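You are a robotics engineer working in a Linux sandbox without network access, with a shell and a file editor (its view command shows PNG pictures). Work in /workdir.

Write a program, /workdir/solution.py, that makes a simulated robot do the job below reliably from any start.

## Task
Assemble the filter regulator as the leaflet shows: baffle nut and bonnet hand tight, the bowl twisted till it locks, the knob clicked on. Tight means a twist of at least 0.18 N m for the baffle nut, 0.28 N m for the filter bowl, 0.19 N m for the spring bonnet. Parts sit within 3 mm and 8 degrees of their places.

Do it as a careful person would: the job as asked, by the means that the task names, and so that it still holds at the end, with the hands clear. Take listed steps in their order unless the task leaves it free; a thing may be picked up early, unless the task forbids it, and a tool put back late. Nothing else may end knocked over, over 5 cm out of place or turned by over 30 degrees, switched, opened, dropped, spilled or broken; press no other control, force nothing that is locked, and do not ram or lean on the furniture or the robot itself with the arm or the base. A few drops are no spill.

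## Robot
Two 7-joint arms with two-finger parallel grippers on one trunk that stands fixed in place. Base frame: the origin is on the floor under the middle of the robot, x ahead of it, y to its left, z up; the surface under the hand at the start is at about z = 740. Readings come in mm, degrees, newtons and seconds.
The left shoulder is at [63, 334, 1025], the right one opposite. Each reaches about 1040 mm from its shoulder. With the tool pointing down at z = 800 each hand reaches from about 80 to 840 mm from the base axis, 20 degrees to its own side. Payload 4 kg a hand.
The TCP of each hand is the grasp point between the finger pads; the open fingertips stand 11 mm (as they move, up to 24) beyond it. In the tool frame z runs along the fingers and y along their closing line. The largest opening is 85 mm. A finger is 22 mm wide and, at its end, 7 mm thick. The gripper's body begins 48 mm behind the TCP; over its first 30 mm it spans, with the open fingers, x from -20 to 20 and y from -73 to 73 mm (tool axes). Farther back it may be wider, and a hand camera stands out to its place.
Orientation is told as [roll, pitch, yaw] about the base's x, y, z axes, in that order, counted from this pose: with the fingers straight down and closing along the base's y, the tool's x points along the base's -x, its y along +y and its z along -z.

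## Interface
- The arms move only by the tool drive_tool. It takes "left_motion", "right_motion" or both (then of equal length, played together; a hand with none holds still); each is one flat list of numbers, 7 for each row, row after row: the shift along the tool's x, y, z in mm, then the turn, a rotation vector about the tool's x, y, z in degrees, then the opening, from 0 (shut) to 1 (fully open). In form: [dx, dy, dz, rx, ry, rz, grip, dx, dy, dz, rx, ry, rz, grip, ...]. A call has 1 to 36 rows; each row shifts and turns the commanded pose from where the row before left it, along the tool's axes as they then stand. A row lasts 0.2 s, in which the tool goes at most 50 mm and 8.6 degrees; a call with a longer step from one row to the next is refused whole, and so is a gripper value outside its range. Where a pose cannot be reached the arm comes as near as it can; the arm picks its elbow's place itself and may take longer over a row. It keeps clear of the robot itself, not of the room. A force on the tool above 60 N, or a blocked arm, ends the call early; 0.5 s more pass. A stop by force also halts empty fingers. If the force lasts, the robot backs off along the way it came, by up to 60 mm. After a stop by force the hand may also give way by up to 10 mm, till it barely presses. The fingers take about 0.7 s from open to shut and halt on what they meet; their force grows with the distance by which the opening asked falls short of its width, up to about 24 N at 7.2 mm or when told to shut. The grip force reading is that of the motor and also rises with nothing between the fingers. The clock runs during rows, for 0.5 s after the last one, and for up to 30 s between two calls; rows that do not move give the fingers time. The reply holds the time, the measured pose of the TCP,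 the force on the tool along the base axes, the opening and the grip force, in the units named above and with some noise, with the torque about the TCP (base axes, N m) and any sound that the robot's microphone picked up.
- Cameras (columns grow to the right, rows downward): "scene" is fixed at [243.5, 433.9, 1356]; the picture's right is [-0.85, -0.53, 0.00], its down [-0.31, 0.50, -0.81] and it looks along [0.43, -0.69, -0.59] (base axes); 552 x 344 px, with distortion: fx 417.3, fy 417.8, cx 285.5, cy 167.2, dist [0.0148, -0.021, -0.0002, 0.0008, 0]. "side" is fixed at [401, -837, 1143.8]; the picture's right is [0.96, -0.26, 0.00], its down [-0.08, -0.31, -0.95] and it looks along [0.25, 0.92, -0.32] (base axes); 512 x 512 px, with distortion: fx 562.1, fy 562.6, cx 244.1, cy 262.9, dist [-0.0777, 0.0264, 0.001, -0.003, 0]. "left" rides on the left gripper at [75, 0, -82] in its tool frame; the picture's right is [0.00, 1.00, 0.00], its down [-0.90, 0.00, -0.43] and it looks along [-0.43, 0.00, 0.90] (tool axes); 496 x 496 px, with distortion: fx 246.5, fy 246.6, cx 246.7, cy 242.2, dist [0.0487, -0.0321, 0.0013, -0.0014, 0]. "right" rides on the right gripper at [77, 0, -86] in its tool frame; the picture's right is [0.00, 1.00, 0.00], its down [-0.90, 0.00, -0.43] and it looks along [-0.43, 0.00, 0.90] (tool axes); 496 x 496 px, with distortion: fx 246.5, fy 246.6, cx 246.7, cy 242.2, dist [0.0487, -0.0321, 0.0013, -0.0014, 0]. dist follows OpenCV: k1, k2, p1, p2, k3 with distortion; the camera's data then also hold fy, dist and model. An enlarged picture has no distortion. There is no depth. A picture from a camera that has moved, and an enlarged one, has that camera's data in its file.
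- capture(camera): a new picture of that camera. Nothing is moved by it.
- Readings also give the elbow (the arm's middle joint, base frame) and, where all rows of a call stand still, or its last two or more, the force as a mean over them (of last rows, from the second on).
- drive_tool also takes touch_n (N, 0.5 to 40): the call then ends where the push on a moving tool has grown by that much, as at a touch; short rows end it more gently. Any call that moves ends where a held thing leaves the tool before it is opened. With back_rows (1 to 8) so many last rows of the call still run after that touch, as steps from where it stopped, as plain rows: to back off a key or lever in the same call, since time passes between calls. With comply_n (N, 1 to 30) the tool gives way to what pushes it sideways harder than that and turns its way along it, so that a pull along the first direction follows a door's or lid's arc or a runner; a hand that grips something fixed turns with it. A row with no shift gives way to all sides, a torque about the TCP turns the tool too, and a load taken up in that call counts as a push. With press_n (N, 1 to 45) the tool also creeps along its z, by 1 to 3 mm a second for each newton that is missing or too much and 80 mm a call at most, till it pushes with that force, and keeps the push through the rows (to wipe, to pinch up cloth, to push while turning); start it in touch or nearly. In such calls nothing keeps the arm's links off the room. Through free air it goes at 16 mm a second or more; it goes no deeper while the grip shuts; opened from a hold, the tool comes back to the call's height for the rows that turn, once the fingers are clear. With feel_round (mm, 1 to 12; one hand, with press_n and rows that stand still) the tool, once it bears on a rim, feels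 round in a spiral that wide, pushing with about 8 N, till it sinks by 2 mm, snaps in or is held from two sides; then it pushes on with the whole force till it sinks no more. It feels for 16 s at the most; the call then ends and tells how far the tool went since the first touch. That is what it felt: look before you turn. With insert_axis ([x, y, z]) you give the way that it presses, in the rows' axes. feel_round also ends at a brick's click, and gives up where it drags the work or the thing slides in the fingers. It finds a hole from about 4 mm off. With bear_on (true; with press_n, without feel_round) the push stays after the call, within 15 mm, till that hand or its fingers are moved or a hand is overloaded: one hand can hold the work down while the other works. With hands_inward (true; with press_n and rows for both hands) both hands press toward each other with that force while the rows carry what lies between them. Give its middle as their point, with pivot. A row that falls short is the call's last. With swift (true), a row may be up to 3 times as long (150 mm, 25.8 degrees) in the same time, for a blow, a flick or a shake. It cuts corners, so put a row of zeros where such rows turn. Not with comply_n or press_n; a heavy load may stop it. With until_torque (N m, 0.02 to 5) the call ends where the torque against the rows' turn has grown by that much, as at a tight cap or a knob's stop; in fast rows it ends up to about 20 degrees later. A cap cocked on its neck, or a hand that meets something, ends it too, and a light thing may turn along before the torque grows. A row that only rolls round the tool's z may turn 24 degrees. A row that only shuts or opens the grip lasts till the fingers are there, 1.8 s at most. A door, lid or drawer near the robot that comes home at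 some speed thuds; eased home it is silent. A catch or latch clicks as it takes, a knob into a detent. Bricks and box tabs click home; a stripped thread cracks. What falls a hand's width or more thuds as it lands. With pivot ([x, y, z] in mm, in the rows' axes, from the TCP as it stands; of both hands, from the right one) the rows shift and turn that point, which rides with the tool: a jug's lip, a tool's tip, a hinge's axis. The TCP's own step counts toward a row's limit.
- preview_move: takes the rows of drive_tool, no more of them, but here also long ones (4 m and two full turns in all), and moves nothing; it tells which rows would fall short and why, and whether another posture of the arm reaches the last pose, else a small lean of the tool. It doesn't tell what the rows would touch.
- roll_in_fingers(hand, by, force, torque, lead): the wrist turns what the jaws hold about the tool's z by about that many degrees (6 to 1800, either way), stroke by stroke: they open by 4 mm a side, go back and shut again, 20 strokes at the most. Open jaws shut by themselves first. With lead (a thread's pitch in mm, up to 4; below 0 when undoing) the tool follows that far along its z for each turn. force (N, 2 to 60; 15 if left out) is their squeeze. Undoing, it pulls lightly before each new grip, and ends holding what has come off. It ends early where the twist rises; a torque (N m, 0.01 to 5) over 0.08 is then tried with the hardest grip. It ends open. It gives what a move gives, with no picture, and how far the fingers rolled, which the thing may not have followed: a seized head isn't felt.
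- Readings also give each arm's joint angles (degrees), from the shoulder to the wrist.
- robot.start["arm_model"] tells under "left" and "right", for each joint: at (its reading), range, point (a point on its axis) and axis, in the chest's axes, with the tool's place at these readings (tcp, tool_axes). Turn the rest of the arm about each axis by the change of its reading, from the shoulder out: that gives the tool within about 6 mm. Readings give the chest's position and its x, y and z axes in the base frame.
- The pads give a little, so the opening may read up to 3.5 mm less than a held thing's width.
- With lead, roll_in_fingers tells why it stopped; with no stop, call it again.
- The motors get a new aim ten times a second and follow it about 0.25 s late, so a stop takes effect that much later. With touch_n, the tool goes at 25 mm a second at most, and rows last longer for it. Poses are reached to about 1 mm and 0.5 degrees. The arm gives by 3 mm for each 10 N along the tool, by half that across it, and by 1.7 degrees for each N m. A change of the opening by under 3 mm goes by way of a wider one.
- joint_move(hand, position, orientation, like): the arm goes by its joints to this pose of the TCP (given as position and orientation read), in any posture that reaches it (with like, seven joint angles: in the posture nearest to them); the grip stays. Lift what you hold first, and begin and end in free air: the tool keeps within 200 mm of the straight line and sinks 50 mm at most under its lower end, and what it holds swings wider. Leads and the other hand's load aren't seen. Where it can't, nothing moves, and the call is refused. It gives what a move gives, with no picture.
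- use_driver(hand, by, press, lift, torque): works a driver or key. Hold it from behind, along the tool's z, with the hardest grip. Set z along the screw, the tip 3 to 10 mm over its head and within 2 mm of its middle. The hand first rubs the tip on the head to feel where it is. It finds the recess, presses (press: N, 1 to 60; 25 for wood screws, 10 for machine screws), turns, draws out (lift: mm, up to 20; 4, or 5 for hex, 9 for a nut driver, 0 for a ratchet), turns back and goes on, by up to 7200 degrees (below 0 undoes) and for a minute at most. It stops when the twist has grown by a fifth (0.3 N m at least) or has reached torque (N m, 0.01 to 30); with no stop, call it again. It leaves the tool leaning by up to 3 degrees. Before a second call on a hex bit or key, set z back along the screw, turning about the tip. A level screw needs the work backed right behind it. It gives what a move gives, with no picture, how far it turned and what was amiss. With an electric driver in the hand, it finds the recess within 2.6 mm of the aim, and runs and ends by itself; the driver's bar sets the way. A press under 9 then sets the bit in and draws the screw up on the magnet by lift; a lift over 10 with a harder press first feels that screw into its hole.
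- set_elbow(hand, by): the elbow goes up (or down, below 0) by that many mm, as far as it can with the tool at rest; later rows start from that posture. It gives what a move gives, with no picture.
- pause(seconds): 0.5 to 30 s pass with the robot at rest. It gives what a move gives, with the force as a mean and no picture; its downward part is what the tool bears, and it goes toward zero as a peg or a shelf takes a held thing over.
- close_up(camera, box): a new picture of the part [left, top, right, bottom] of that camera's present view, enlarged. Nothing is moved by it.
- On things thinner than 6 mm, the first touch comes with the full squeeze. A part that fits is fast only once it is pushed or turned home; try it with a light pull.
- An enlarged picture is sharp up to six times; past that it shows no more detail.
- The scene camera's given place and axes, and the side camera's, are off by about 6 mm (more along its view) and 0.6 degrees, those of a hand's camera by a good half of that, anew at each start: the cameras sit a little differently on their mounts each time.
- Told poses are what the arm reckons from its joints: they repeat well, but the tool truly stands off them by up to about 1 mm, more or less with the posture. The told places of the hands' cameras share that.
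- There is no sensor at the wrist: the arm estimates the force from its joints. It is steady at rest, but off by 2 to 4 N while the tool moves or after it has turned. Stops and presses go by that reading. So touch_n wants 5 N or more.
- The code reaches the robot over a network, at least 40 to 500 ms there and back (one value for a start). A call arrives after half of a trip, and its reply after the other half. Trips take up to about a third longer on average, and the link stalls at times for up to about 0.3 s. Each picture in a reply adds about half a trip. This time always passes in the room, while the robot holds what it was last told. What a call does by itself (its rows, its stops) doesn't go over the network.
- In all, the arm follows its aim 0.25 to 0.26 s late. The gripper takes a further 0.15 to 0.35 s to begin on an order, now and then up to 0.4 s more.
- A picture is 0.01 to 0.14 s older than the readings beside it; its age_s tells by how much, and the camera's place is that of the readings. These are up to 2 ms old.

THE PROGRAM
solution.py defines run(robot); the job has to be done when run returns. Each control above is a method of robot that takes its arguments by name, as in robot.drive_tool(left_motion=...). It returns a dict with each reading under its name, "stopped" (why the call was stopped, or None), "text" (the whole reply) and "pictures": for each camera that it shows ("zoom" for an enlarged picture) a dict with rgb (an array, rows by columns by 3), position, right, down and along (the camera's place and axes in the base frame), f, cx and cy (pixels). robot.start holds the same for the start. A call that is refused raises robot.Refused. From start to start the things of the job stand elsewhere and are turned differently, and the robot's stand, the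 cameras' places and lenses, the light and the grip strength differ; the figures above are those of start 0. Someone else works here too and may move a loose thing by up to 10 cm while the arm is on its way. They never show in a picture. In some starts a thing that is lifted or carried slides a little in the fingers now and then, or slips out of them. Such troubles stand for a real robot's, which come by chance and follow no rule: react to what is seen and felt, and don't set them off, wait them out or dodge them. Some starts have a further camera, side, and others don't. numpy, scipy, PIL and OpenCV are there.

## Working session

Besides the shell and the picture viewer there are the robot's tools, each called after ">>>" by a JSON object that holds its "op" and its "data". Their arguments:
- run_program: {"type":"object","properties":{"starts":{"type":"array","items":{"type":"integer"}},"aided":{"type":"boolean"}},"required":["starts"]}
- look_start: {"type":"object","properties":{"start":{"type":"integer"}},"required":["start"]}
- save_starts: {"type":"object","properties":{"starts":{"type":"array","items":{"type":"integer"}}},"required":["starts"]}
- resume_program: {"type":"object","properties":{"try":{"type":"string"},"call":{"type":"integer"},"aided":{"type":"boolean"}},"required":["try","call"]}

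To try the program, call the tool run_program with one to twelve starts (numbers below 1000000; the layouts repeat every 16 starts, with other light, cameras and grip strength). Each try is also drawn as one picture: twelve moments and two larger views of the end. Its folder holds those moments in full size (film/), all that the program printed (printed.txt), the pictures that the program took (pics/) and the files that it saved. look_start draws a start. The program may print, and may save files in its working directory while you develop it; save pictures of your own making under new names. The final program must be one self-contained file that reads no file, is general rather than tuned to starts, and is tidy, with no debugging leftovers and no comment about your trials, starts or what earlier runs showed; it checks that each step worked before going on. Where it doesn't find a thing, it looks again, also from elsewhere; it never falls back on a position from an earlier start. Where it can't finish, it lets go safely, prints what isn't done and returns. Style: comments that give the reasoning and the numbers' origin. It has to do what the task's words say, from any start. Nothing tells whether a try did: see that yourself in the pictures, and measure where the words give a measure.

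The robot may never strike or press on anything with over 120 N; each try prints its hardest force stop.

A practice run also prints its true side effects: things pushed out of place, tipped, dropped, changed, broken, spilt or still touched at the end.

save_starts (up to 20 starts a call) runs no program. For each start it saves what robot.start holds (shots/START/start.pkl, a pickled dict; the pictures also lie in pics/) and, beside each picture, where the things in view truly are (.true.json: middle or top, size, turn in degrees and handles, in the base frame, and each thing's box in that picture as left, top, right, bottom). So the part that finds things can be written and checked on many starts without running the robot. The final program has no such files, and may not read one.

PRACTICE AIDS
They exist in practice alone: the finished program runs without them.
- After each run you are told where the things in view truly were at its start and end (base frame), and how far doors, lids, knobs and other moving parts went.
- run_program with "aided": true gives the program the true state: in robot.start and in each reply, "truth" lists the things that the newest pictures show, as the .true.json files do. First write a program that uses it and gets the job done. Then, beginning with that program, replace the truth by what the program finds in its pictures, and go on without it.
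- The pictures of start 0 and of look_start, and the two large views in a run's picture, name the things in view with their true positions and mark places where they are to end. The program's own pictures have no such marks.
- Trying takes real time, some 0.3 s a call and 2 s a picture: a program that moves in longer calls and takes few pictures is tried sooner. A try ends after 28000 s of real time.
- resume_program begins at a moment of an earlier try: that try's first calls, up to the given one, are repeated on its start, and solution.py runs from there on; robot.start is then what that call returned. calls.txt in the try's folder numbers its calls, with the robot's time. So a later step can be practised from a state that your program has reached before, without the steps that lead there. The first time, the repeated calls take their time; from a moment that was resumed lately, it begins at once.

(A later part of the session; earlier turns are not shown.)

```bash
cd /workdir; cat src/7_job.py
```

```text
# ---------------------------------------------------------------- the job

# From the first places the two cameras together see the whole bench; the others look behind tall things.
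LOOKOUTS = [(630, 170, 1030), (540, 260, 1030), (680, 300, 1000), (560, 130, 960)]
PATIENCE = 14  # mishaps before giving up


class Job:
    def __init__(self, robot):
        readings = dict(robot.start)
        self.hands = [Hand(robot, side, readings) for side in ("left", "right")]
        self.bench = Bench()
        self.todo = list(PARTS)  # a twisted part stays on this list till it is tight
        self.grips = []  # those of the present move
        self.site = None  # where the head is to stand
        self.offered = None  # a part that was taken over the head, but has not been seen in its socket yet

    # ---- looking

    def survey(self):
        """Find the head and every loose part, from other places too if something that is needed doesn't show."""
        loads = [hand.load.standing for hand in self.hands if hand.load]
        wanted = [part for part in (HEAD, *self.todo) if part not in (*self.bench.fitted, *loads, self.offered)]
        for hand in self.hands:
            if hand.contorted:
                hand.park()
        for x, y, z in LOOKOUTS:
            for hand in sorted(self.hands, key=lambda hand: hand.sign * hand.aim.p[1]):  # the inner one makes way
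                hand.opening = hand.opening if hand.load else 85.0
                hand.fly(hand.within_reach(upright([x, hand.sign * y, z], 0)))
            for hand in self.hands:
                if not hand.calibrated and not hand.load:
                    hand.find_own_fingers()
            self.bench.survey({hand: hand.look_at_bench() for hand in self.hands}, wanted)
            if all(self.bench.knows(part) for part in wanted):
                return

    def take_turn(self, hand):
        """The other hand gets out of the way."""
        for other in self.hands:
            if other is not hand:
                other.park()

    def level_camera(self, hand):
        """Find the camera's tilt on its mount, which puts the head elsewhere as the hand sinks toward it.

        Half a degree would shift the stud's tip by half the nut's play. The head also gives the bench's height.
        """
        self.take_turn(hand)
        head, views = self.bench.places[HEAD], []
        high = hand.within_reach(upright(head.p + 250 * Z, 0))
        for goal in (high, high.moved(-110 * Z)):
            hand.move(goal)
            views.append(hand.close_up(head.out(HEAD.skin), 12))
        head, mount = self.bench.confirm(hand, HEAD, views[1]), hand.mount
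        for _ in range(2):
            fits = [self.bench.measure(hand, HEAD, head, view, reach=(4, 4, 3), yaws=(-1.5, -0.7, 0, 0.7, 1.5))
                    for view in views]
            if min(quality for _, quality in fits) < 1.6 * FOUND:
                del self.bench.places[HEAD]
                raise Mishap("the head is not where it was")
            (far, _), (head, _) = fits
            travel = views[1].tool.p - views[0].tool.p
            tilt = np.degrees(np.cross(unit(travel + far.p - head.p), unit(travel)))
            mount = Pose(R=turn(tilt @ hand.pose.R)) * mount  # about the fingers, whose place in the picture is known
            for view in views:
                view.eye = view.tool * mount
            DEV.log("level", hand.side, tilt, head.p[2])  # DEV
        rise = (BENCH - head.p[2]) * Z
        hand.mount, hand.offset, hand.aim, hand.levelled = mount, hand.offset + rise, hand.aim.moved(rise), True

    def measure_load(self, hand, view):
        """A part never sits quite where it was aimed at, and it may have slid along the fingers since.

        One picture tells little along the line of sight, so the two are tried apart. The pads keep it centred.
        """
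        part, guess = hand.load, view.tool * hand.held
        aside = self.bench.measure(hand, part, guess, view, reach=(3, 0.3, 0), axes=view.tool.R, tilt=1)
        slid = self.bench.measure(hand, part, guess.moved(-2 * Z), view, reach=(0, 0.3, 8), axes=view.tool.R, tilt=1)
        pose, quality = slid if slid[1] > 1.1 * aside[1] else aside
        if quality < 0.8 * FOUND:  # the fingers hide much of it
            raise Mishap(f"the {part.name} does not show where the fingers should hold it")
        hand.held = view.tool.inverse() * pose

    # ---- moving things

    def close_on(self, hand, part, tool):
        """Sink round the part to that pose of the tool and grip it."""
        hand.move(tool.at_height(hand.aim.p[2]))
        if hand.move(tool, step=5, touch_n=8):
            raise Mishap(f"the fingers met something beside the {part.name}")
        hand.grip(part)

    def pick(self, part, grip):
        """Look once more from just above, in case the part was moved meanwhile; then take it and lift it."""
        hand, self.grips = grip.hand, [grip]
        self.take_turn(hand)
        hand.opening = spread(part)
        hand.fly(grip.tool.moved((part.height - part.tip + 15) * Z))
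        place = self.bench.confirm(hand, part)
        self.close_on(hand, part, gripping(part, place, grip.tool.R, grip.along))
        hand.load, hand.held = part, hand.pose.inverse() * place
        hand.held.p[1] = 0  # the fingers have centred it
        del self.bench.places[part]
        hand.shift(12 * Z, step=6)

    def carry(self, hand, goal):
        """Take the load to that pose of the tool, 15 mm over whatever comes within 20 mm of it or the gripper."""
        path = [hand.aim] + hand.between(hand.aim.at_height(goal.p[2]), goal, 15)
        points = np.vstack([hull(hand.width), hand.held.out(hand.load.skin)])
        columns, heights = columns_of(self.bench.things(hand.load)), []
        for pose in path:
            P = pose.at_height(0).out(points)[:, None]
            near = across(P[..., :2] - columns[:, :2]) < columns[:, 2] + 20
            heights.append(np.max(columns[:, 3] + 15 - P[..., 2], where=near, initial=BENCH + 15 - P[..., 2].min()))
        # Rising begins two steps early and sinking ends as late, since the arm cuts corners.
        hand.move(*[pose.at_height(z) for pose, z in zip(path, maximum_filter1d(heights, 5))], goal, step=22)

    def put_down(self, hand, place):
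        """Stand the load at that place, feeling for the bench."""
        part, goal = hand.load, place * hand.held.inverse()
        self.carry(hand, goal.moved(12 * Z))
        hand.move(goal.moved(-2 * Z), step=2, touch_n=6)
        self.bench.places[part] = Pose((hand.pose * hand.held).at_height(BENCH).p, place.R)
        hand.release(12)
        hand.shift((part.height - part.tip + 10) * Z, step=15)

    def put_aside(self, hand):
        """Put the load on a free spot, level as it was taken; a fallen part gets its top toward the robot."""
        part = hand.load
        heading = -hand.yaw_of(hand.held.inverse()) if part is part.standing else 180
        place = Pose((hand.aim * hand.held).at_height(BENCH).p, turn(heading * Z))
        tool = place * hand.held.inverse()
        self.put_down(hand, place.moved(choose_spot(self.bench, self.hands, hand, part, tool, self.site, self.todo)))

    def stand_up(self, fallen):
        """Taken over its top end by a steeply leaning tool, a fallen part comes upright with half a roll."""
        place = self.bench.places[fallen]
        heading = bearing(place.R[:, 0])
        grip = min((Grip(self.bench, hand, fallen, place, heading, -STEEP) for hand in self.hands),
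                   key=lambda grip: grip.cost)
        if abs(heading) < 155 or grip.cost == np.inf or grip.gap < 3:  # toward the robot the bench is free
            return self.shift_part(fallen)
        DEV.log("shift steep", fallen.name, grip.hand.side, "gap", grip.gap)  # DEV
        self.pick(fallen, grip)
        grip.hand.load, grip.hand.held = fallen.standing, grip.hand.held * fallen.frame
        self.put_aside(grip.hand)

    def shift_part(self, part, goal=None, depth=0):
        """Move the head to its goal, or a part to a better spot; if it is hemmed in, its neighbour goes first."""
        grip = best_grip(self.bench, self.hands, part, self.bench.places[part], LEANS, goal)
        if grip is None:
            raise Mishap(f"the {part.name} is out of reach")
        if grip.gap < 2 and grip.nearest is not HEAD and grip.nearest in self.bench.places and depth < 2:
            return self.shift_part(grip.nearest, depth=depth + 1)
        if grip.gap < -1:
            raise Mishap(f"the fingers have no room round the {part.name}")
        DEV.log("shift", part.name, grip.hand.side, "lean", grip.lean, "gap", grip.gap)  # DEV
        self.pick(part, grip)
        if goal:
            self.put_down(grip.hand, goal)
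        else:
            self.put_aside(grip.hand)

    # ---- assembling

    def socket_view(self, hand, part, pose):
        """A close-up of a part at that pose and of the head round its socket, so that the camera's errors cancel."""
        rim = self.bench.on_head(part, TOP).out(circle(28, 0, 6)[0])
        return hand.close_up(np.vstack([pose.out(part.skin), rim]), 6)

    def line_up(self, hand, part):
        view = self.socket_view(hand, part, hand.pose * hand.held)
        self.measure_load(hand, view)
        self.bench.confirm(hand, HEAD, view)

    def lower(self, hand, part, height, gain=1.0, **options):
        """Take the load's foot to that height over its socket; gain is the share of the sideways error mended."""
        error = self.bench.on_head(part, height).p - (hand.pose * hand.held).p
        DEV.log("error", error)  # DEV
        return hand.shift(error * [gain, gain, 1], **options)

    def foot_height(self, hand):
        return (hand.pose * hand.held).p[2] - BENCH

    def push_home(self, hand, part):
        """Lower the load slowly, so that the chamfers can guide it, to where it is let go. False if it catches."""
        bears = part.twist or part.rest == part.seat  # the others drop the last bit
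        # The force reading may end the first push early. The arm gives by 4 mm before the knob's catch takes.
        for push, beyond in ((6, 3 * bool(bears)), (part.snap or 6, 8 * bool(part.snap))):
            self.lower(hand, part, part.rest - beyond, 0.3, step=1.5, touch_n=push)
            if self.foot_height(hand) < part.rest + 1 and (hand.heard or not part.snap):
                break
        DEV.log("foot at", self.foot_height(hand), hand.heard)  # DEV
        return self.foot_height(hand) < part.rest + 2

    def insert(self, hand, part):
        """Take the load from above its socket into it. False if it does not go in."""
        self.line_up(hand, part)
        if self.foot_height(hand) > part.mouth + 14:
            self.lower(hand, part, part.clear + 4)
            if self.lower(hand, part, part.mouth + 7, 0.5, step=5, touch_n=6):
                return False
            self.line_up(hand, part)
        for gap in (5, 3.5, 2):  # the joints stick by some tenths of a mm, so the aim is mended while they move
            self.lower(hand, part, part.mouth + gap, 0.6)
        hand.heard = ""
        if self.push_home(hand, part):
            return True
        # It bears on a rim: feel round for the opening, with three rows that stand still and keep the grip shut.
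        hand.call("drive_tool", **{f"{hand.side}_motion": [0.0] * 21}, press_n=5, feel_round=3)
        hand.aim = hand.pose
        if self.foot_height(hand) < part.mouth - 3:  # it is in, and may have drawn the head along
            drawn = (hand.pose * hand.held).at_height(BENCH).p - self.bench.on_head(part, 0).at_height(BENCH).p
            self.bench.places[HEAD] = self.bench.places[HEAD].moved(drawn)
        return self.push_home(hand, part)

    def set_on(self, part, grip):
        """Take a part from the bench into its socket, and see that it sits there."""
        hand = grip.hand
        self.pick(part, grip)
        # The part is round, so the tool may come at any yaw: the one that best clears the other socket's stack.
        others = Bench()
        others.failed = self.bench.failed
        others.places = {other: pose for other, pose in self.bench.things().items()
                         if other is not HEAD and (other in self.bench.places or other.socket != part.socket)}
        self.grips.append(best_grip(others, [hand], part, self.bench.on_head(part, part.rest)))
        R = self.grips[-1].tool.R
        self.offered = part
        self.carry(hand, Pose(self.bench.on_head(part, part.clear + 10).p - R @ hand.held.p, R))
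        for _ in range(2):
            if self.insert(hand, part):
                break
            self.lower(hand, part, max(self.foot_height(hand), part.mouth) + 7, 0, step=5)
        else:
            raise Mishap(f"the {part.name} does not go on")
        hand.release(min(8, 0.7 * part.grip))  # the poppet's fingers have little room in the boss
        hand.shift((part.height - part.tip + 15) * Z, step=10)
        hand.set_opening(spread(part) + 10)
        self.accept(hand, part)

    def inspect(self, hand, part):
        """Look at a part in its socket. Returns its pose, after checking that it is down as far as it should be."""
        self.bench.fitted.pop(part, None)
        self.offered = part
        low, high = part.seat, part.rest if part.twist else part.seat
        guess = self.bench.on_head(part, high)
        view = self.socket_view(hand, part, guess)
        self.bench.confirm(hand, HEAD, view, [(part.shape, guess)])
        fits = [self.bench.measure(hand, part, self.bench.on_head(part, z), view, reach=(3, 3, 0)) for z in {low, high}]
        pose, quality = max(fits, key=lambda found: found[1])
        # The picture puts it on a line of sight; where that line passes the socket's axis tells its height.
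        sight, off = pose.out(0.7 * part.height * Z) - view.eye.p, pose.p - self.bench.on_head(part, 0).p
        off -= sight * (off[:2] @ sight[:2]) / (sight[:2] @ sight[:2])
        DEV.log("inspect", off)  # DEV
        if quality < FOUND or across(off) > 2.5 or not low - 4 < off[2] < high + 4:  # its play alone makes 2 mm
            raise Mishap(f"the {part.name} does not show in its place on the head")
        self.bench.fitted[part], self.offered = np.clip(off[2], low, high), None
        return self.bench.on_head(part, self.bench.fitted[part])

    def accept(self, hand, part):
        self.inspect(hand, part)
        if not part.twist:
            self.todo.remove(part)

    def look_into_socket(self, part):
        """A part that is not on the bench may have gone into its place at a mishap; if not, it is sought anew."""
        over = self.bench.on_head(part, max(part.rest + part.height + 45, 125)).p
        hand = max(self.hands, key=lambda hand: hand.slack(over))
        self.take_turn(hand)
        hand.fly(upright(over, 0))
        try:
            self.accept(hand, part)
        finally:
            self.offered = None

    def hold_head(self, hand, part):
        """The head stands loose and would turn along with the part."""
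        self.take_turn(hand)
        hand.opening = 80.0
        hand.fly(holding(self.bench.places[HEAD], part) * Pose(-APPROACH * Z))
        hold = holding(self.bench.confirm(hand, HEAD), part)
        hand.move(hold * Pose((10 - APPROACH) * Z))
        if hand.move(hold, step=5, touch_n=10):
            raise Mishap("the holding hand met something")
        hand.grip(HEAD)

    def run_down(self, hand, part, lowest):
        """Spin the part down its thread till it resists; with the part home, the tool is at the lowest height."""
        start, wrist = hand.aim, hand.read("joint angles")[6]
        left = 360 * (start.p[2] - lowest) / part.pitch
        for _ in range(8):  # the tool creeps off as it rolls, so it is set right again after every few strokes
            reply = hand.call("roll_in_fingers", hand=hand.side, by=540, force=20,
                              lead=float(part.pitch), torque=round(1.4 * part.twist, 2))
            left, hand.aim = left - reply["fingers rolled"], hand.pose
            hand.set_opening(max(hand.width, spread(part)))
            # The wrist may stand at the end of its range, where the yaw no longer tells which way is back.
            hand.twist(hand.sign * (wrist - hand.read("joint angles")[6]), 20)
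            hand.move(start.at_height(lowest + part.pitch * max(left, 0) / 360))
            if reply["stopped"] or left < -360:
                break

    def wind(self, hand, part):
        """Turn on with the hardest grip, for one stroke or till the part resists firmly. Returns the twist reached.

        The torque reading drifts with the wrist's roll, by up to 0.007 N m a degree, so the same way is first gone
        with open fingers. It also scatters by 0.1, so medians are taken, and the aim is 0.25 over what is asked.
        """
        hand.twist(6, 6)  # the joint's friction then leans the same way in all readings
        idle = np.polyfit(np.arange(0, 49, 6), [hand.twist(6, 6) for _ in range(9)], 1)
        hand.twist(-54, 18)
        hand.twist(6, 6)
        hand.grip(part)
        firm, turned, twists, reached = part.twist + 0.25, 0, [0, 0], 0
        while turned < 48 and reached < firm:
            step = 1 if twists[-1] > firm else 3  # no more strain than it needs
            turned += step
            twists.append(hand.twist(step, 3) - np.polyval(idle, turned))
            reached = max(reached, np.median(twists[-3:]))
            DEV.log("twist", twists[-1])  # DEV
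        hand.release()
        return reached - max(0, hand.read("torque")[2] - np.polyval(idle, turned))  # what stays was not the part's

    def tighten(self, part):
        """Start the thread or the lock, run the part down, twist it tight and see that it is on its seat."""
        head = self.bench.places[HEAD]
        worker, holder = self.hands if part.socket * head.R[1, 0] > 0 else self.hands[::-1]
        self.hold_head(holder, part)
        # Facing away from the robot, the camera sees the dark parts against the light bench.
        over = upright(self.bench.on_head(part, part.rest + part.height + 30).p, 0)
        worker.opening = spread(part) + 10
        worker.fly(over)
        place = self.inspect(worker, part)
        yaw = 200 if worker.sign > 0 else 0  # clockwise lowers the yaw, so it starts with 200 degrees to go
        worker.move(upright(over.p, yaw))
        # The nut is thin and the element below it narrower, so the fingers take it farther up their pads.
        tool = gripping(part, place.moved(-4 * Z * (part is NUT)), worker.aim.R)
        lowest = tool.p[2] - (self.bench.fitted[part] - part.seat)
        worker.opening = spread(part)
        self.close_on(worker, part, tool)
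        worker.shift(-2.5 * Z)  # the arm's give turns this into a push of 5 N, for the thread or the lugs to catch
        worker.twist(180 if part.pitch else 105, 8)  # the lock takes a quarter turn
        worker.release()
        worker.move(worker.aim.at_height(max(tool.p[2] - part.pitch / 2, lowest)))
        for _ in range(4):
            worker.move(upright(worker.aim.p, yaw - 90))
            if part.pitch:
                self.run_down(worker, part, lowest)
            twist = self.wind(worker, part)
            if twist > part.twist + 0.05:
                break
        else:
            raise Mishap(f"the {part.name} does not get tight")
        worker.move(worker.aim.at_height(over.p[2]), step=10)
        worker.opening = spread(part) + 10
        worker.move(over)
        stands = self.inspect(worker, part).p[2] - BENCH - part.seat
        if stands > 3.5:
            raise Mishap(f"the {part.name} is stuck {stands:.0f} mm above its seat")
        self.bench.fitted[part] = part.seat
        self.todo.remove(part)
        print(f"The {part.name} is tight: {twist:.2f} N m measured, {part.twist} asked.")
        self.withdraw(worker, holder)

    # ---- the whole

    def withdraw(self, *hands):
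        """Let go of the head and back out of the work; a load stays in the fingers."""
        for hand in sorted(hands, key=lambda hand: hand.aim.R[2, 2]):  # an upright hand before a leaning one
            for _ in range(3):
                try:
                    if hand.aim.p[2] < BENCH + TRAVEL - 5:
                        if not hand.load and hand.opening < hand.width:
                            hand.release(20 if hand.width > 50 else 8)
                        if hand.aim.R[2, 2] > -0.8:
                            hand.move(hand.within_reach(hand.aim * Pose(-APPROACH * Z)), step=15)
                        hand.move(hand.within_reach(hand.aim.at_height(BENCH + TRAVEL)), step=15)
                    break
                except Mishap as mishap:
                    print(f"While backing off, {mishap}.")

    def next_move(self):
        """Look, and do the one thing that is due."""
        DEV.state(self)  # DEV
        self.survey()
        for hand in self.hands:
            if hand.load:
                self.offered = None
                self.take_turn(hand)
                return self.put_aside(hand)
        for fallen in FALLEN:
            if fallen in self.bench.places:
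                return self.stand_up(fallen)
        part = self.todo[0]
        if HEAD not in self.bench.places:
            raise Mishap("the head is nowhere to be seen")
        if part not in (*self.bench.places, *self.bench.fitted):
            return self.look_into_socket(part)
        self.site, in_the_way = choose_site(self.bench, self.hands, self.todo)
        DEV.log("site", self.site.p, bearing(self.site.R[:, 0]), [p.name for p in in_the_way])  # DEV
        if in_the_way:
            return self.shift_part(in_the_way[0])
        if self.site is not self.bench.places[HEAD]:
            return self.shift_part(HEAD, self.site)
        for hand in self.hands:
            if not hand.levelled:
                self.level_camera(hand)
        if part in self.bench.fitted:
            return self.tighten(part)
        socket = self.bench.on_head(part, 0).p
        grip = best_grip(self.bench, [hand for hand in self.hands if hand.reaches(socket)],
                         part, self.bench.places[part])
        if grip is None or grip.gap < 2:
            return self.shift_part(part)
        DEV.log("set on", part.name, grip.hand.side, "gap", grip.gap)  # DEV
        self.set_on(part, grip)

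    def work(self):
        mishaps = 0
        for _ in range(80):  # a job takes some twenty moves
            if not self.todo or mishaps > PATIENCE:
                break
            try:
                self.grips = []
                self.next_move()
            except Mishap as mishap:
                print(f"Looking again: {mishap}.")
                DEV.log("MISHAP", str(mishap))  # DEV
                mishaps += 1
                self.bench.failed += self.grips
                self.withdraw(*self.hands)
        self.finish()

    def finish(self):
        self.withdraw(*self.hands)
        for hand in self.hands:
            try:
                if hand.load:
                    self.put_aside(hand)
                hand.opening = 85.0
                hand.park()
            except Mishap as mishap:
                print(f"The {hand.side} hand could not be parked: {mishap}.")
        print("Not done: " + ", ".join(part.name for part in self.todo) + "." if self.todo
              else "The filter regulator is assembled.")


def run(robot):
    Job(robot).work()
```

```bash
cd /workdir; cat src/3_parts.py src/4_hand.py
```

```text
# ---------------------------------------------------------------- the parts

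class Part:
    """A thing of the job. Its frame stands on the middle of its foot, z up.

    columns   upright cylinders (x, y, radius, top) that enclose it, for keeping clear of it
    faces     painted bands (paint, from, to) along its outline, for telling it from others
    signs     level rings (paint, inner radius, outer radius, height) by which a survey finds it, or if it is
              oblong, level strips along its x (paint, from, to, height, half width)
    grip, tip the width that the fingers take, and the height of their tips on it
    Heights of its foot above the bench as it goes on, at socket (x along the head):
    clear     the top of what it passes over    mouth   where it has to be centred
    rest      where the fingers let go          seat    where it ends
    twist     the twist that makes it tight (N m), with the pitch of its thread, or none for a twist lock
    snap      the push that clicks it on (N)
    """

    def __init__(self, name, shape, columns, faces, signs=None, grip=0, tip=0, socket=0,
                 clear=0, mouth=0, rest=0, seat=0, twist=0, pitch=0, snap=0):
        self.name, self.shape, self.grip, self.tip = name, shape, grip, tip
        self.standing, self.faint = self, 1.0
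        self.columns = np.array([(0, 0, *column)[-4:] for column in columns], float)
        self.oblong = bool(self.columns[:, 0].any())
        self.radius, self.height = (abs(self.columns[:, 0]) + self.columns[:, 2]).max(), self.columns[:, 3].max()
        self.patches = [(paint, np.vstack([circle(*v, 2)[0] for v in np.linspace(a, b, 3)])) for paint, a, b in faces]
        self.signs = signs or [(paint, a[0], b[0], a[1]) for paint, a, b in faces if a[1] == b[1] > 0]
        self.socket, self.clear, self.mouth, self.rest, self.seat = socket, clear, mouth, rest, seat
        self.twist, self.pitch, self.snap = twist, pitch, snap
        self.foot = np.vstack([circle(r, 0, 6)[0] + [x, y, 0] for x, y, r, _ in self.columns])
        self.skin = np.vstack([self.foot] + [circle(r, z, 6)[0] + [x, y, 0] for x, y, r, z in self.columns])


class Fallen(Part):
    """A part that lies on its side, as a thing of its own. Its x runs along the part's axis toward the top.

    Its origin is under the place where the fingers take it: at that far from the foot, where the axis is at
    that height and dips by slope. sides are the painted bands that show now. Seen from the side, a thing that is
    clear, open or tiny matches only the share faint of what a solid one does.
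    """

    def __init__(self, part, at, height, slope, tip, sides, faint=1.0):
        frame = Pose(height * Z, turn((90 + slope) * Y)) * Pose(-at * Z)
        stations = [(z, part.columns[part.columns[:, 3] >= z, 2].max()) for z in np.linspace(0, part.height, 9)]
        strips = [("dusky" if paint == "brass" else paint, a[1] - at, b[1] - at, height + 0.8 * a[0], 0.7 * a[0])
                  for paint, a, b in sides]  # from afar, so small a piece of brass blends with its shadow
        super().__init__("fallen " + part.name, Body((part.shape, frame)),
                         [(z - at, 0, r, height + r) for z, r in stations], sides, strips, part.grip, tip)
        self.standing, self.faint, self.frame = part, faint, Pose(frame.p, turn(90 * Y))
        self.patches = [(paint, frame.out(P)) for paint, P in self.patches]


STUD, BOSS = -40.0, 40.0  # the two sockets, along the head's x
TOP = 36.0  # of the head's block

HEAD = Part(
    "head",
    Body(Block((-74, -28, 0), (74, 28, TOP - 0.3),
               [((-72, s * 28, TOP - 0.4), (72, s * 28, TOP - 0.4)) for s in (-1, 1)]
               + [((s * 74, -26, TOP - 0.4), (s * 74, 26, TOP - 0.4)) for s in (-1, 1)]),
         (Turned([(23.4, TOP - 1), (27.5, TOP - 1), (27.5, 44.3), (24.9, 44.3), (23.4, 42.8)],
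                 [(27.5, 44.3), (24.9, 44.3), (23.4, 42.8), (23.4, TOP), (27.5, TOP)], []), Pose(STUD * X)),
         (Turned([(0, TOP - 1), (3, TOP - 1), (3, 85.8), (2.1, 87), (0, 87)],
                 [(2.1, 87)], [((3, TOP + 2), (3, 85.5))]), Pose(STUD * X)),
         (Turned([(19, TOP - 1), (21.9, TOP - 1), (21.9, 45.2), (20.1, 46.1), (19, 45)],
                 [(21.9, 45.2), (20.1, 46.1), (19, 45), (19, TOP), (6.8, TOP)], []), Pose(BOSS * X))),
    [(x, 0, 28, TOP) for x in (-20, 0, 20, 46)] + [(x, y, 11, TOP) for x in (-65, 65) for y in (-19, 0, 19)]
    + [(x, 0, 9, 28) for x in (-78, 78)] + [(STUD, 0, 28, 45), (STUD, 0, 3, 87), (BOSS, 0, 22, 46)],
    [], [("grey", -74, 74, TOP, 28)], grip=56, tip=10)

RING = Part(
    "swirl ring",
    Turned([(3.5, 0), (15, 0), (15, 8.5), (8.3, 8.5), (8.3, 11.5), (6.8, 13), (3.5, 13)],
           [(15, 8.5), (8.3, 11.5), (6.8, 13), (3.5, 13), (8.3, 8.5)], []),
    [(19, 13)], [("lime", (9, 8.5), (14, 8.5))],
    grip=37, tip=2.5, socket=STUD, clear=87, mouth=87, rest=43.5, seat=36)  # the fingertips stay above the collar

ELEMENT = Part(
    "filter element",
    Turned([(8.9, 0), (12.9, 0), (12.9, 32), (8.9, 32)], [(12.9, 0), (12.9, 31.8), (8.9, 32)]),
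    [(13, 32)], [("brown", (9.7, 32), (12.2, 32))],
    grip=25.6, tip=12, socket=STUD, clear=87, mouth=49, rest=44.5, seat=44.5)

NUT = Part(
    "baffle nut",
    Turned([(3.3, 0), (17, 0), (17, 10), (3.3, 10)], flanks=[]),
    [(17.5, 10)], [("white", (5, 10), (15, 10))],
    grip=33.3, tip=1.5, socket=STUD, clear=87, mouth=87, rest=82.5, seat=76.7, twist=0.18, pitch=1)

BOWL = Part(
    "filter bowl",
    Body(Turned([(0, 0), (23, 0), (23, 9), (24.2, 9), (24.2, 18), (23, 18.8), (23, 56.5), (0, 56.5)],
                [(23, 0), (24.2, 9), (24.2, 18), (23, 18.8)], [((24.2, 9), (24.2, 18)), ((23, 20), (23, 56))]),
         (Dome(23, 16.3), Pose(56.5 * Z)), Turned([(0, 72.5), (4.35, 72.5), (4.35, 81.5), (0, 81.5)])),
    [(24.5, 64), (17, 73), (5, 82)], [("black", (1, 81.5), (3, 81.5))], [("black", 0, 3, 80), ("glass", 9, 17, 68)],
    grip=45.6, tip=28, socket=STUD, clear=87, mouth=44.3, rest=37, seat=36, twist=0.28)

POPPET = Part(
    "valve poppet",
    Turned([(0, 0), (4.8, 0), (6, 1.2), (6, 5.5), (5.6, 5.9), (5.2, 8), (3, 8), (3, 17.3), (2.35, 18), (0, 18)],
           [(6, 1.2), (5.6, 5.9), (5.2, 8), (3, 8), (3, 17.3), (2.35, 18)]),
    [(6, 18)], [("brass", (0.5, 18), (1.6, 18)), ("black", (3.7, 8), (4.7, 8))], [("dusky", 0, 4, 9)],
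    grip=6, tip=9, socket=BOSS, clear=46, mouth=TOP, rest=29, seat=18)  # the fingertips stay above the block

DIAPHRAGM = Part(
    "diaphragm",
    Turned([(0, 0), (18.5, 0), (18.5, 2), (13, 2), (13, 3.2), (5.5, 3.2), (5.5, 14.5), (4, 17), (0, 17)],
           [(18.5, 0), (18.5, 2), (13, 3.1), (4, 17)], [((5.5, 4), (5.5, 14.5))]),
    [(18.5, 4), (5.5, 17)], [("black", (14.5, 2), (17, 2)), ("brass", (7, 3.2), (12, 3.2))],
    grip=10.8, tip=8.5, socket=BOSS, clear=46, mouth=46, rest=36, seat=36)

SPRING = Part(
    "range spring",
    Turned([(6.7, 0), (9.3, 0), (9.3, 31), (6.7, 31)], [(9.3, 1.3), (9.3, 30.7), (6.7, 30.7)], [((9.2, 1), (9.2, 30))]),
    [(9.5, 32)], [("green", (7.4, 31), (8.6, 31))], [("green", 7.4, 8.6, z) for z in (2, 30)],
    grip=18.6, tip=14, socket=BOSS, clear=53, mouth=53, rest=39.7, seat=39.7)

BONNET = Part(
    "spring bonnet",
    Turned([(0, 0), (25, 0), (25, 13), (15, 22), (14, 40), (5, 40), (5, 50), (4, 51), (0, 51)]),
    [(25.5, 14), (20, 22), (15, 40), (5, 51)], [("black", (23, 15), (17, 20.3)), ("black", (7, 40), (12, 40))],
    [("black", 0, 21, 18)],
    grip=29, tip=23.5, socket=BOSS, clear=72, mouth=46, rest=41, seat=36, twist=0.19, pitch=2)

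KNOB = Part(
    "setting knob",
    Turned([(0, 0), (16, 0), (16, 20), (14, 22), (0, 22)]),
    [(16.5, 22)], [("blue", (1, 22), (12, 22))],
    grip=32.3, tip=5, socket=BOSS, clear=87, mouth=87, rest=76, seat=76, snap=14)

PARTS = [RING, ELEMENT, NUT, BOWL, POPPET, DIAPHRAGM, SPRING, BONNET, KNOB]  # in the leaflet's order

# The slender ones may topple when they slip from the fingers. The poppet rests on its foot's rim, or on its stem too.
POPPET_SIDES = [("brass", (6, 1.5), (6, 4.5)), ("brass", (3, 9), (3, 17))]
FALLEN = [
    Fallen(ELEMENT, 18, 12.9, 0, 4, [("brown", (12.9, 2), (12.9, 30))]),
    Fallen(BOWL, 42, 23.2, 2, 14, [("black", (24.2, 10), (24.2, 17)), ("glass", (23, 25), (23, 55)),
                                   ("black", (4.35, 74), (4.35, 80))], faint=0.55),
    Fallen(POPPET, 11, 6, 0, 1, POPPET_SIDES, faint=0.6), Fallen(POPPET, 11, 4.4, 16, 1, POPPET_SIDES, faint=0.6),
    Fallen(SPRING, 18, 9.6, 0, 2, [("green", (9.3, 2), (9.3, 29))], faint=0.5)]


# ---------------------------------------------------------------- a hand

DOWN = np.diag([-1.0, 1.0, -1.0])  # the tool's axes at an orientation of zero
BENCH = 740.0  # height of the bench top, as the task gives it; each arm measures its own offset from it
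TRAVEL = 160.0  # of the TCP above the bench: shut fingertips then pass 18 mm over the fitted bowl
USUAL_POSTURE = [-45, 30, -80, 85, 30, 90, 145]  # joint angles of either arm with its elbow out and its tool down


def upright(position, yaw):
    return Pose(position, turn([0, 0, yaw]) @ DOWN)


def tip_reach(width):
    """How far the fingertips stand beyond the TCP: 11 mm when open, more as they swing in on their 57 mm links."""
    return 11 + 0.96 * (np.sqrt(57.15 ** 2 - (width / 2 - 4.9) ** 2) - 43)


def fingers(width):
    """The fingers as a camera sees them, in the tool frame: the pads with their edges, and the links behind."""
    h, tip = width / 2 + (0.3 if width > 84 else 0.0), tip_reach(width)
    pieces = []
    for s in (-1, 1):
        lines = [((11, s * (h + d), tip - 36), (11, s * (h + d), tip - 7)) for d in (1.55, 6.65)]
        lines += [((-11, s * h, tip - 30), (-11, s * h, tip - 7)), ((-5, s * h, tip), (5, s * h, tip)),
                  ((11, s * (h + 2), tip - 37.6), (11, s * (h + 6), tip - 37.6)),
                  ((11, s * (h + 1), tip - 3.35), (11, s * (h + 6), tip - 3.35))]
        pieces += [Block((-11, s * h, tip - 37.6), (11, s * (h + 6.65), tip), lines),
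                   Block((-7, s * (h + 6), tip - 60), (7, s * (h + 13), tip - 9)),
                   Block((-19, s * (h + 2), tip - 90), (13, s * (h + 25), tip - 41))]
    return Body(*pieces)


@lru_cache
def hull(width):
    """Points on the outside of the gripper, its camera and the wrist, in the tool frame, for keeping clear."""
    h, tip = width / 2, tip_reach(width)
    # Stations (half thickness, y, z) up the back of a finger, and up its inner link.
    back = [(11, h, tip), (11, h + 7, tip), (11, h + 7, tip - 9), (8, h + 13, tip - 10), (8, h + 14, tip - 32),
            (20, h + 15, tip - 38), (14, h + 32, tip - 45), (14, 66, -62), (14, 70, -90)]
    inner = [(11, h, tip), (11, h, tip - 36), (20, h, tip - 38), (20, 0, -58)]
    rails = np.vstack([line(a, b, 5)[0] for run in (back, inner) for a, b in zip(run, run[1:])] + [back])
    points = [rails * [k, s, 1] for k in (-1, -0.5, 0, 0.5, 1) for s in (-1, 1)]
    points += [circle(radius, z, 10)[0] for radius, z in ((25, -62), (38, -72), (38, -100), (47, -140), (47, -180))]
    points += [grid(10, 20, 20, 20) + [82, 0, -92], grid(10, 10, 20, 20) + [-55, 0, -102]]  # camera; plug box
    return np.vstack(points)


class Hand:
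    """One arm with its gripper and camera."""

    def __init__(self, robot, side, readings):
        self.robot, self.side, self.readings = robot, side, readings
        self.sign = 1 if side == "left" else -1
        self.offset = np.zeros(3)  # added to this arm's readings, it puts the bench top at BENCH
        self.aim = self.pose  # the commanded pose, from which the rows count
        self.opening = 85.0
        self.load = self.held = None  # the part in the fingers, and its pose in the tool frame
        self.heard = ""
        self.lens = robot.start["pictures"][side]
        self.told_mount = self.mount = self.pose.inverse() * told_pose(self.lens)
        self.bench = None  # the bench's colour to this camera
        self.calibrated = self.levelled = False
        model = robot.start["arm_model"][side]
        shoulder, elbow, wrist = np.array(model["point"])[[1, 3, 5]]
        self.shoulder = robot.start["chest position"] + shoulder @ np.array(robot.start["chest axes"])
        # The wrist is kept 15 mm short of the stretched arm, where its joints still answer small moves.
        self.span = np.linalg.norm(elbow - shoulder) + np.linalg.norm(wrist - elbow) - 15
        self.length = np.linalg.norm(model["tcp"] - wrist)

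    def read(self, name):
        return self.readings[f"{self.side}_{name}"]

    @property
    def pose(self):
        turned = Rotation.from_euler("xyz", self.read("orientation"), degrees=True).as_matrix()
        return Pose(self.read("position") + self.offset, turned @ DOWN)

    @property
    def width(self):
        return self.read("width")

    @property
    def contorted(self):
        """The range of the yaw holds for the usual posture alone, in which the last joint reads about 140 less the yaw.

        The arm may start with its elbow swung inward, and after a steep lean its wrist may be bent the other way.
        """
        joints = self.read("joint angles")
        return joints[2] > 30 or joints[5] < 0 or abs(joints[6] - 140 + self.sign * self.yaw_of(self.pose)) > 70

    def slack(self, tcp, axis=-Z):
        """How much farther the arm could stretch with the tool there, pointing along that axis."""
        return self.span - np.linalg.norm(tcp - self.length * axis - self.shoulder, axis=-1)

    def reaches(self, tcp, axis=-Z, margin=0):
        """Whether the tool gets over that place at its travelling height."""
        return self.slack(tcp * [1, 1, 0] + (BENCH + TRAVEL) * Z, axis) >= margin

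    def unwound(self, yaw):
        """The yaw as the last joint counts it, whose range is centred about 130 degrees toward the arm's side."""
        return (yaw - 130 * self.sign + 180) % 360 - 180 + 130 * self.sign

    def can_roll(self, yaw):
        """The joint turns 175 degrees either way; the rest of the arm's posture takes up to 20 of them."""
        return abs(self.unwound(yaw) - 130 * self.sign) <= 155

    def yaw_of(self, pose):
        return self.unwound(bearing([pose.R[1, 1] - pose.R[0, 0], -pose.R[0, 1] - pose.R[1, 0]]))

    def holds(self, part):
        """The pads give by up to 3.5 mm, and the swirl ring's vanes make its width vary."""
        return abs(self.width - part.grip) < 0.15 * part.grip + 2

    def within_reach(self, pose):
        """The pose, drawn toward the shoulder as far as the arm needs."""
        while self.slack(pose.p, pose.R[:, 2]) < 0:
            pose = pose.moved(5 * unit((self.shoulder - pose.p) * [1, 1, 0]))
        return pose

    def call(self, name, **arguments):
        try:
            reply = getattr(self.robot, name)(**arguments)
        except self.robot.Refused as refusal:
            raise Mishap(f"{name} was refused: {refusal}") from None
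        self.readings.update(reply)
        self.heard += str(reply.get("heard", ""))
        DEV.call(self, name, arguments, reply)  # DEV
        return reply

    def follow(self, poses, **options):
        """Drive through the poses, one row each. True if it ended early at a touch that was asked for."""
        for i in range(0, len(poses), 36):
            rows, at = [], self.aim
            for pose in poses[i:i + 36]:
                step, at = at.inverse() * pose, pose
                rows += [*np.round(step.p, 3), *turn_of(step.R), self.opening / 85]
            reply = self.call("drive_tool", **{f"{self.side}_motion": [float(v) for v in rows]}, **options)
            miss = np.r_[self.pose.p - at.p, turn_of(self.pose.R @ at.R.T)]
            astray = np.linalg.norm(miss[:3]) > 6 or np.linalg.norm(miss[3:]) > 4
            # The commanded pose can't be read. After a stop it is where the tool stands, and after a longer way
            # (which is through free air) the estimate is drawn toward the measured pose, so that it can't drift.
            travelled = np.linalg.norm(at.p - self.aim.p) > 15
            self.aim = self.pose if reply["stopped"] or astray else at.nudged(0.3 * miss * travelled)
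            if self.load and not self.holds(self.load):
                lost, self.load = self.load, None
                raise Mishap(f"the {lost.name} slipped out of the fingers")
            if reply["stopped"]:
                if "until_torque" in options or "touch_n" in options and "as much as was asked" in reply["stopped"]:
                    return True
                raise Mishap(reply["stopped"])
            if astray:
                raise Mishap(f"the {self.side} hand fell short of its aim")
        return False

    def between(self, a, b, step):
        """Poses from a to b, rolling the way that keeps the last joint in its range."""
        ends = []
        for pose in (a, b):
            yaw = self.yaw_of(pose)
            ends.append(np.r_[pose.p, turn_of(pose.R @ upright(pose.p, yaw).R.T), yaw])
        way = ends[1] - ends[0]
        # A row may turn by 8.6 degrees at most.
        n = int(np.ceil(max(1, np.linalg.norm(way[:3]) / step, np.linalg.norm(way[3:]) / 7.5)))
        return [upright(w[:3], w[6]).nudged(np.r_[0, 0, 0, w[3:6]]) for w in np.linspace(*ends, n + 1)[1:]]

    def move(self, *goals, step=40.0, **options):
        """Go through the goals at step mm a row, and come to rest."""
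        poses, at = [], self.aim
        for goal in goals:
            poses += self.between(at, goal, step)
            at = goal
        return self.follow(poses + [at], **options)

    def fly(self, goal):
        """Go to the goal with empty fingers: straight up, over everything, and straight down, feeling the way."""
        tops = [self.within_reach(pose.at_height(max(pose.p[2], BENCH + TRAVEL))) for pose in (self.aim, goal)]
        if goal.p[2] > BENCH + TRAVEL - 1:
            self.move(*tops, goal)
        elif self.move(*tops) or self.move(goal, step=5, touch_n=14):
            raise Mishap(f"the {self.side} hand met something on its way down")

    def park(self):
        """Go out of the other hand's way. There is room there to swing back into the usual posture, too."""
        try:
            self.fly(upright([440, 420 * self.sign, 1020], 0))
        except Mishap:
            if not self.contorted or self.pose.p[2] < 1000:  # a contorted arm may not reach that yaw
                raise
        if self.contorted:
            self.call("joint_move", hand=self.side, position=[440, 420 * self.sign, 1020], orientation=[0, 0, 0],
                      like=USUAL_POSTURE)
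            self.aim = self.pose

    def shift(self, by, **options):
        return self.move(self.aim.moved(by), **options)

    def twist(self, by, step):
        """Roll clockwise about the tool's own axis. Returns the torque, which grows as something resists."""
        poses = [self.aim * Pose(R=turn(a * Z)) for a in np.linspace(0, by, int(abs(by) / step + 0.99) + 1)]
        self.follow(poses[1:] + poses[-1:])
        return self.read("torque")[2]

    def set_opening(self, opening):
        self.opening = float(np.clip(opening, 0, 85))
        self.follow([self.aim] * 2)

    def grip(self, part):
        self.set_opening(0)
        if not self.holds(part):
            raise Mishap(f"the fingers closed on {self.width:.0f} mm, not on the {part.name}")

    def release(self, by=8):
        self.load = None
        self.set_opening(self.width + by)

    def view(self, picture):
        view = View(picture, (told_pose(picture) * self.told_mount.inverse()).moved(self.offset), self.mount)
        if self.bench is not None:
            view.balance(self.bench)
        return view

    def capture(self):
        return self.view(self.call("capture", camera=self.side)["pictures"][self.side])

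    def look_at_bench(self):
        """A whole picture; the first also gives the bench's colour, which fills most of the stretch ahead."""
        view = self.capture()
        if self.bench is None:
            self.bench = np.median(sample(view.tint, view.project(grid(10, 130, 200, 0) + [650, 0, BENCH])), 0)
            view.balance(self.bench)
        DEV.keep(f"v{DEV.n:04d}", view, bench=self.bench)  # DEV
        return view

    def close_up(self, points, margin):
        """An enlarged picture of the points with a margin round them; it is sharp up to six times."""
        camera = View(self.lens, self.pose, self.mount)
        points = np.atleast_2d(points)
        uv, pad = camera.project(points), margin * camera.scale(points.mean(0))
        low, high = uv.min(0) - pad, uv.max(0) + pad
        half = np.clip((high - low).max() / 2, camera.size.min() / 12, camera.size.min() / 2)
        middle = np.clip((low + high) / 2, half, camera.size - half)
        box = [int(v) for v in (*(middle - half), *(middle + half))]
        return self.view(self.call("close_up", camera=self.side, box=box)["pictures"]["zoom"])

    def in_view(self, but):
        """The fingers and their load, as solids that hide what is behind them; the pads bulge round a load."""
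        loads = [] if self.load in (None, but) else [(self.load.shape, self.pose * self.held)]
        return [(fingers(self.width - 1.2 * bool(self.load)), self.pose)] + loads

    def find_own_fingers(self):
        """Correct the camera's place from the open fingers: the told one is off by up to a centimetre."""
        view, shape = self.capture(), fingers(self.width)
        shifts = grid(0.7, 5, 5, 12) * [1, 1, 1.5] @ view.eye.R.T  # most of the error lies along the view
        seen, _ = search(view, shape, view.tool, [], shifts)
        rough = self.mount = self.mount.moved(-view.tool.into(seen.p))
        views = [self.close_up(self.pose.out([[11, s * 50, -27], [-11, s * 42, 11]]), 6) for s in (-1, 1)]

        def scene(x):
            return [(view, view.tool * rough.nudged(x), shape, view.tool, []) for view in views]
        # The pads' edges lie 1.5 mm apart, so several starts are tried against catching the wrong one.
        starts = [(0, 0, 0), (1, 0, 0), (-1, 0, 0), (1, 0, -1.5), (-1, 0, 1.5)]
        x, share = max((refine(scene, (*start, 0, 0, 0), [3, 3, 3, 0.01, 0.01, 0.3]) for start in starts),
                       key=lambda found: found[1])
        DEV.log("fingers", self.side, rough.nudged(x).p - self.told_mount.p, x[3:], share)  # DEV
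        self.calibrated = share > 0.6
        self.mount = rough.nudged(x) if self.calibrated else self.told_mount
```

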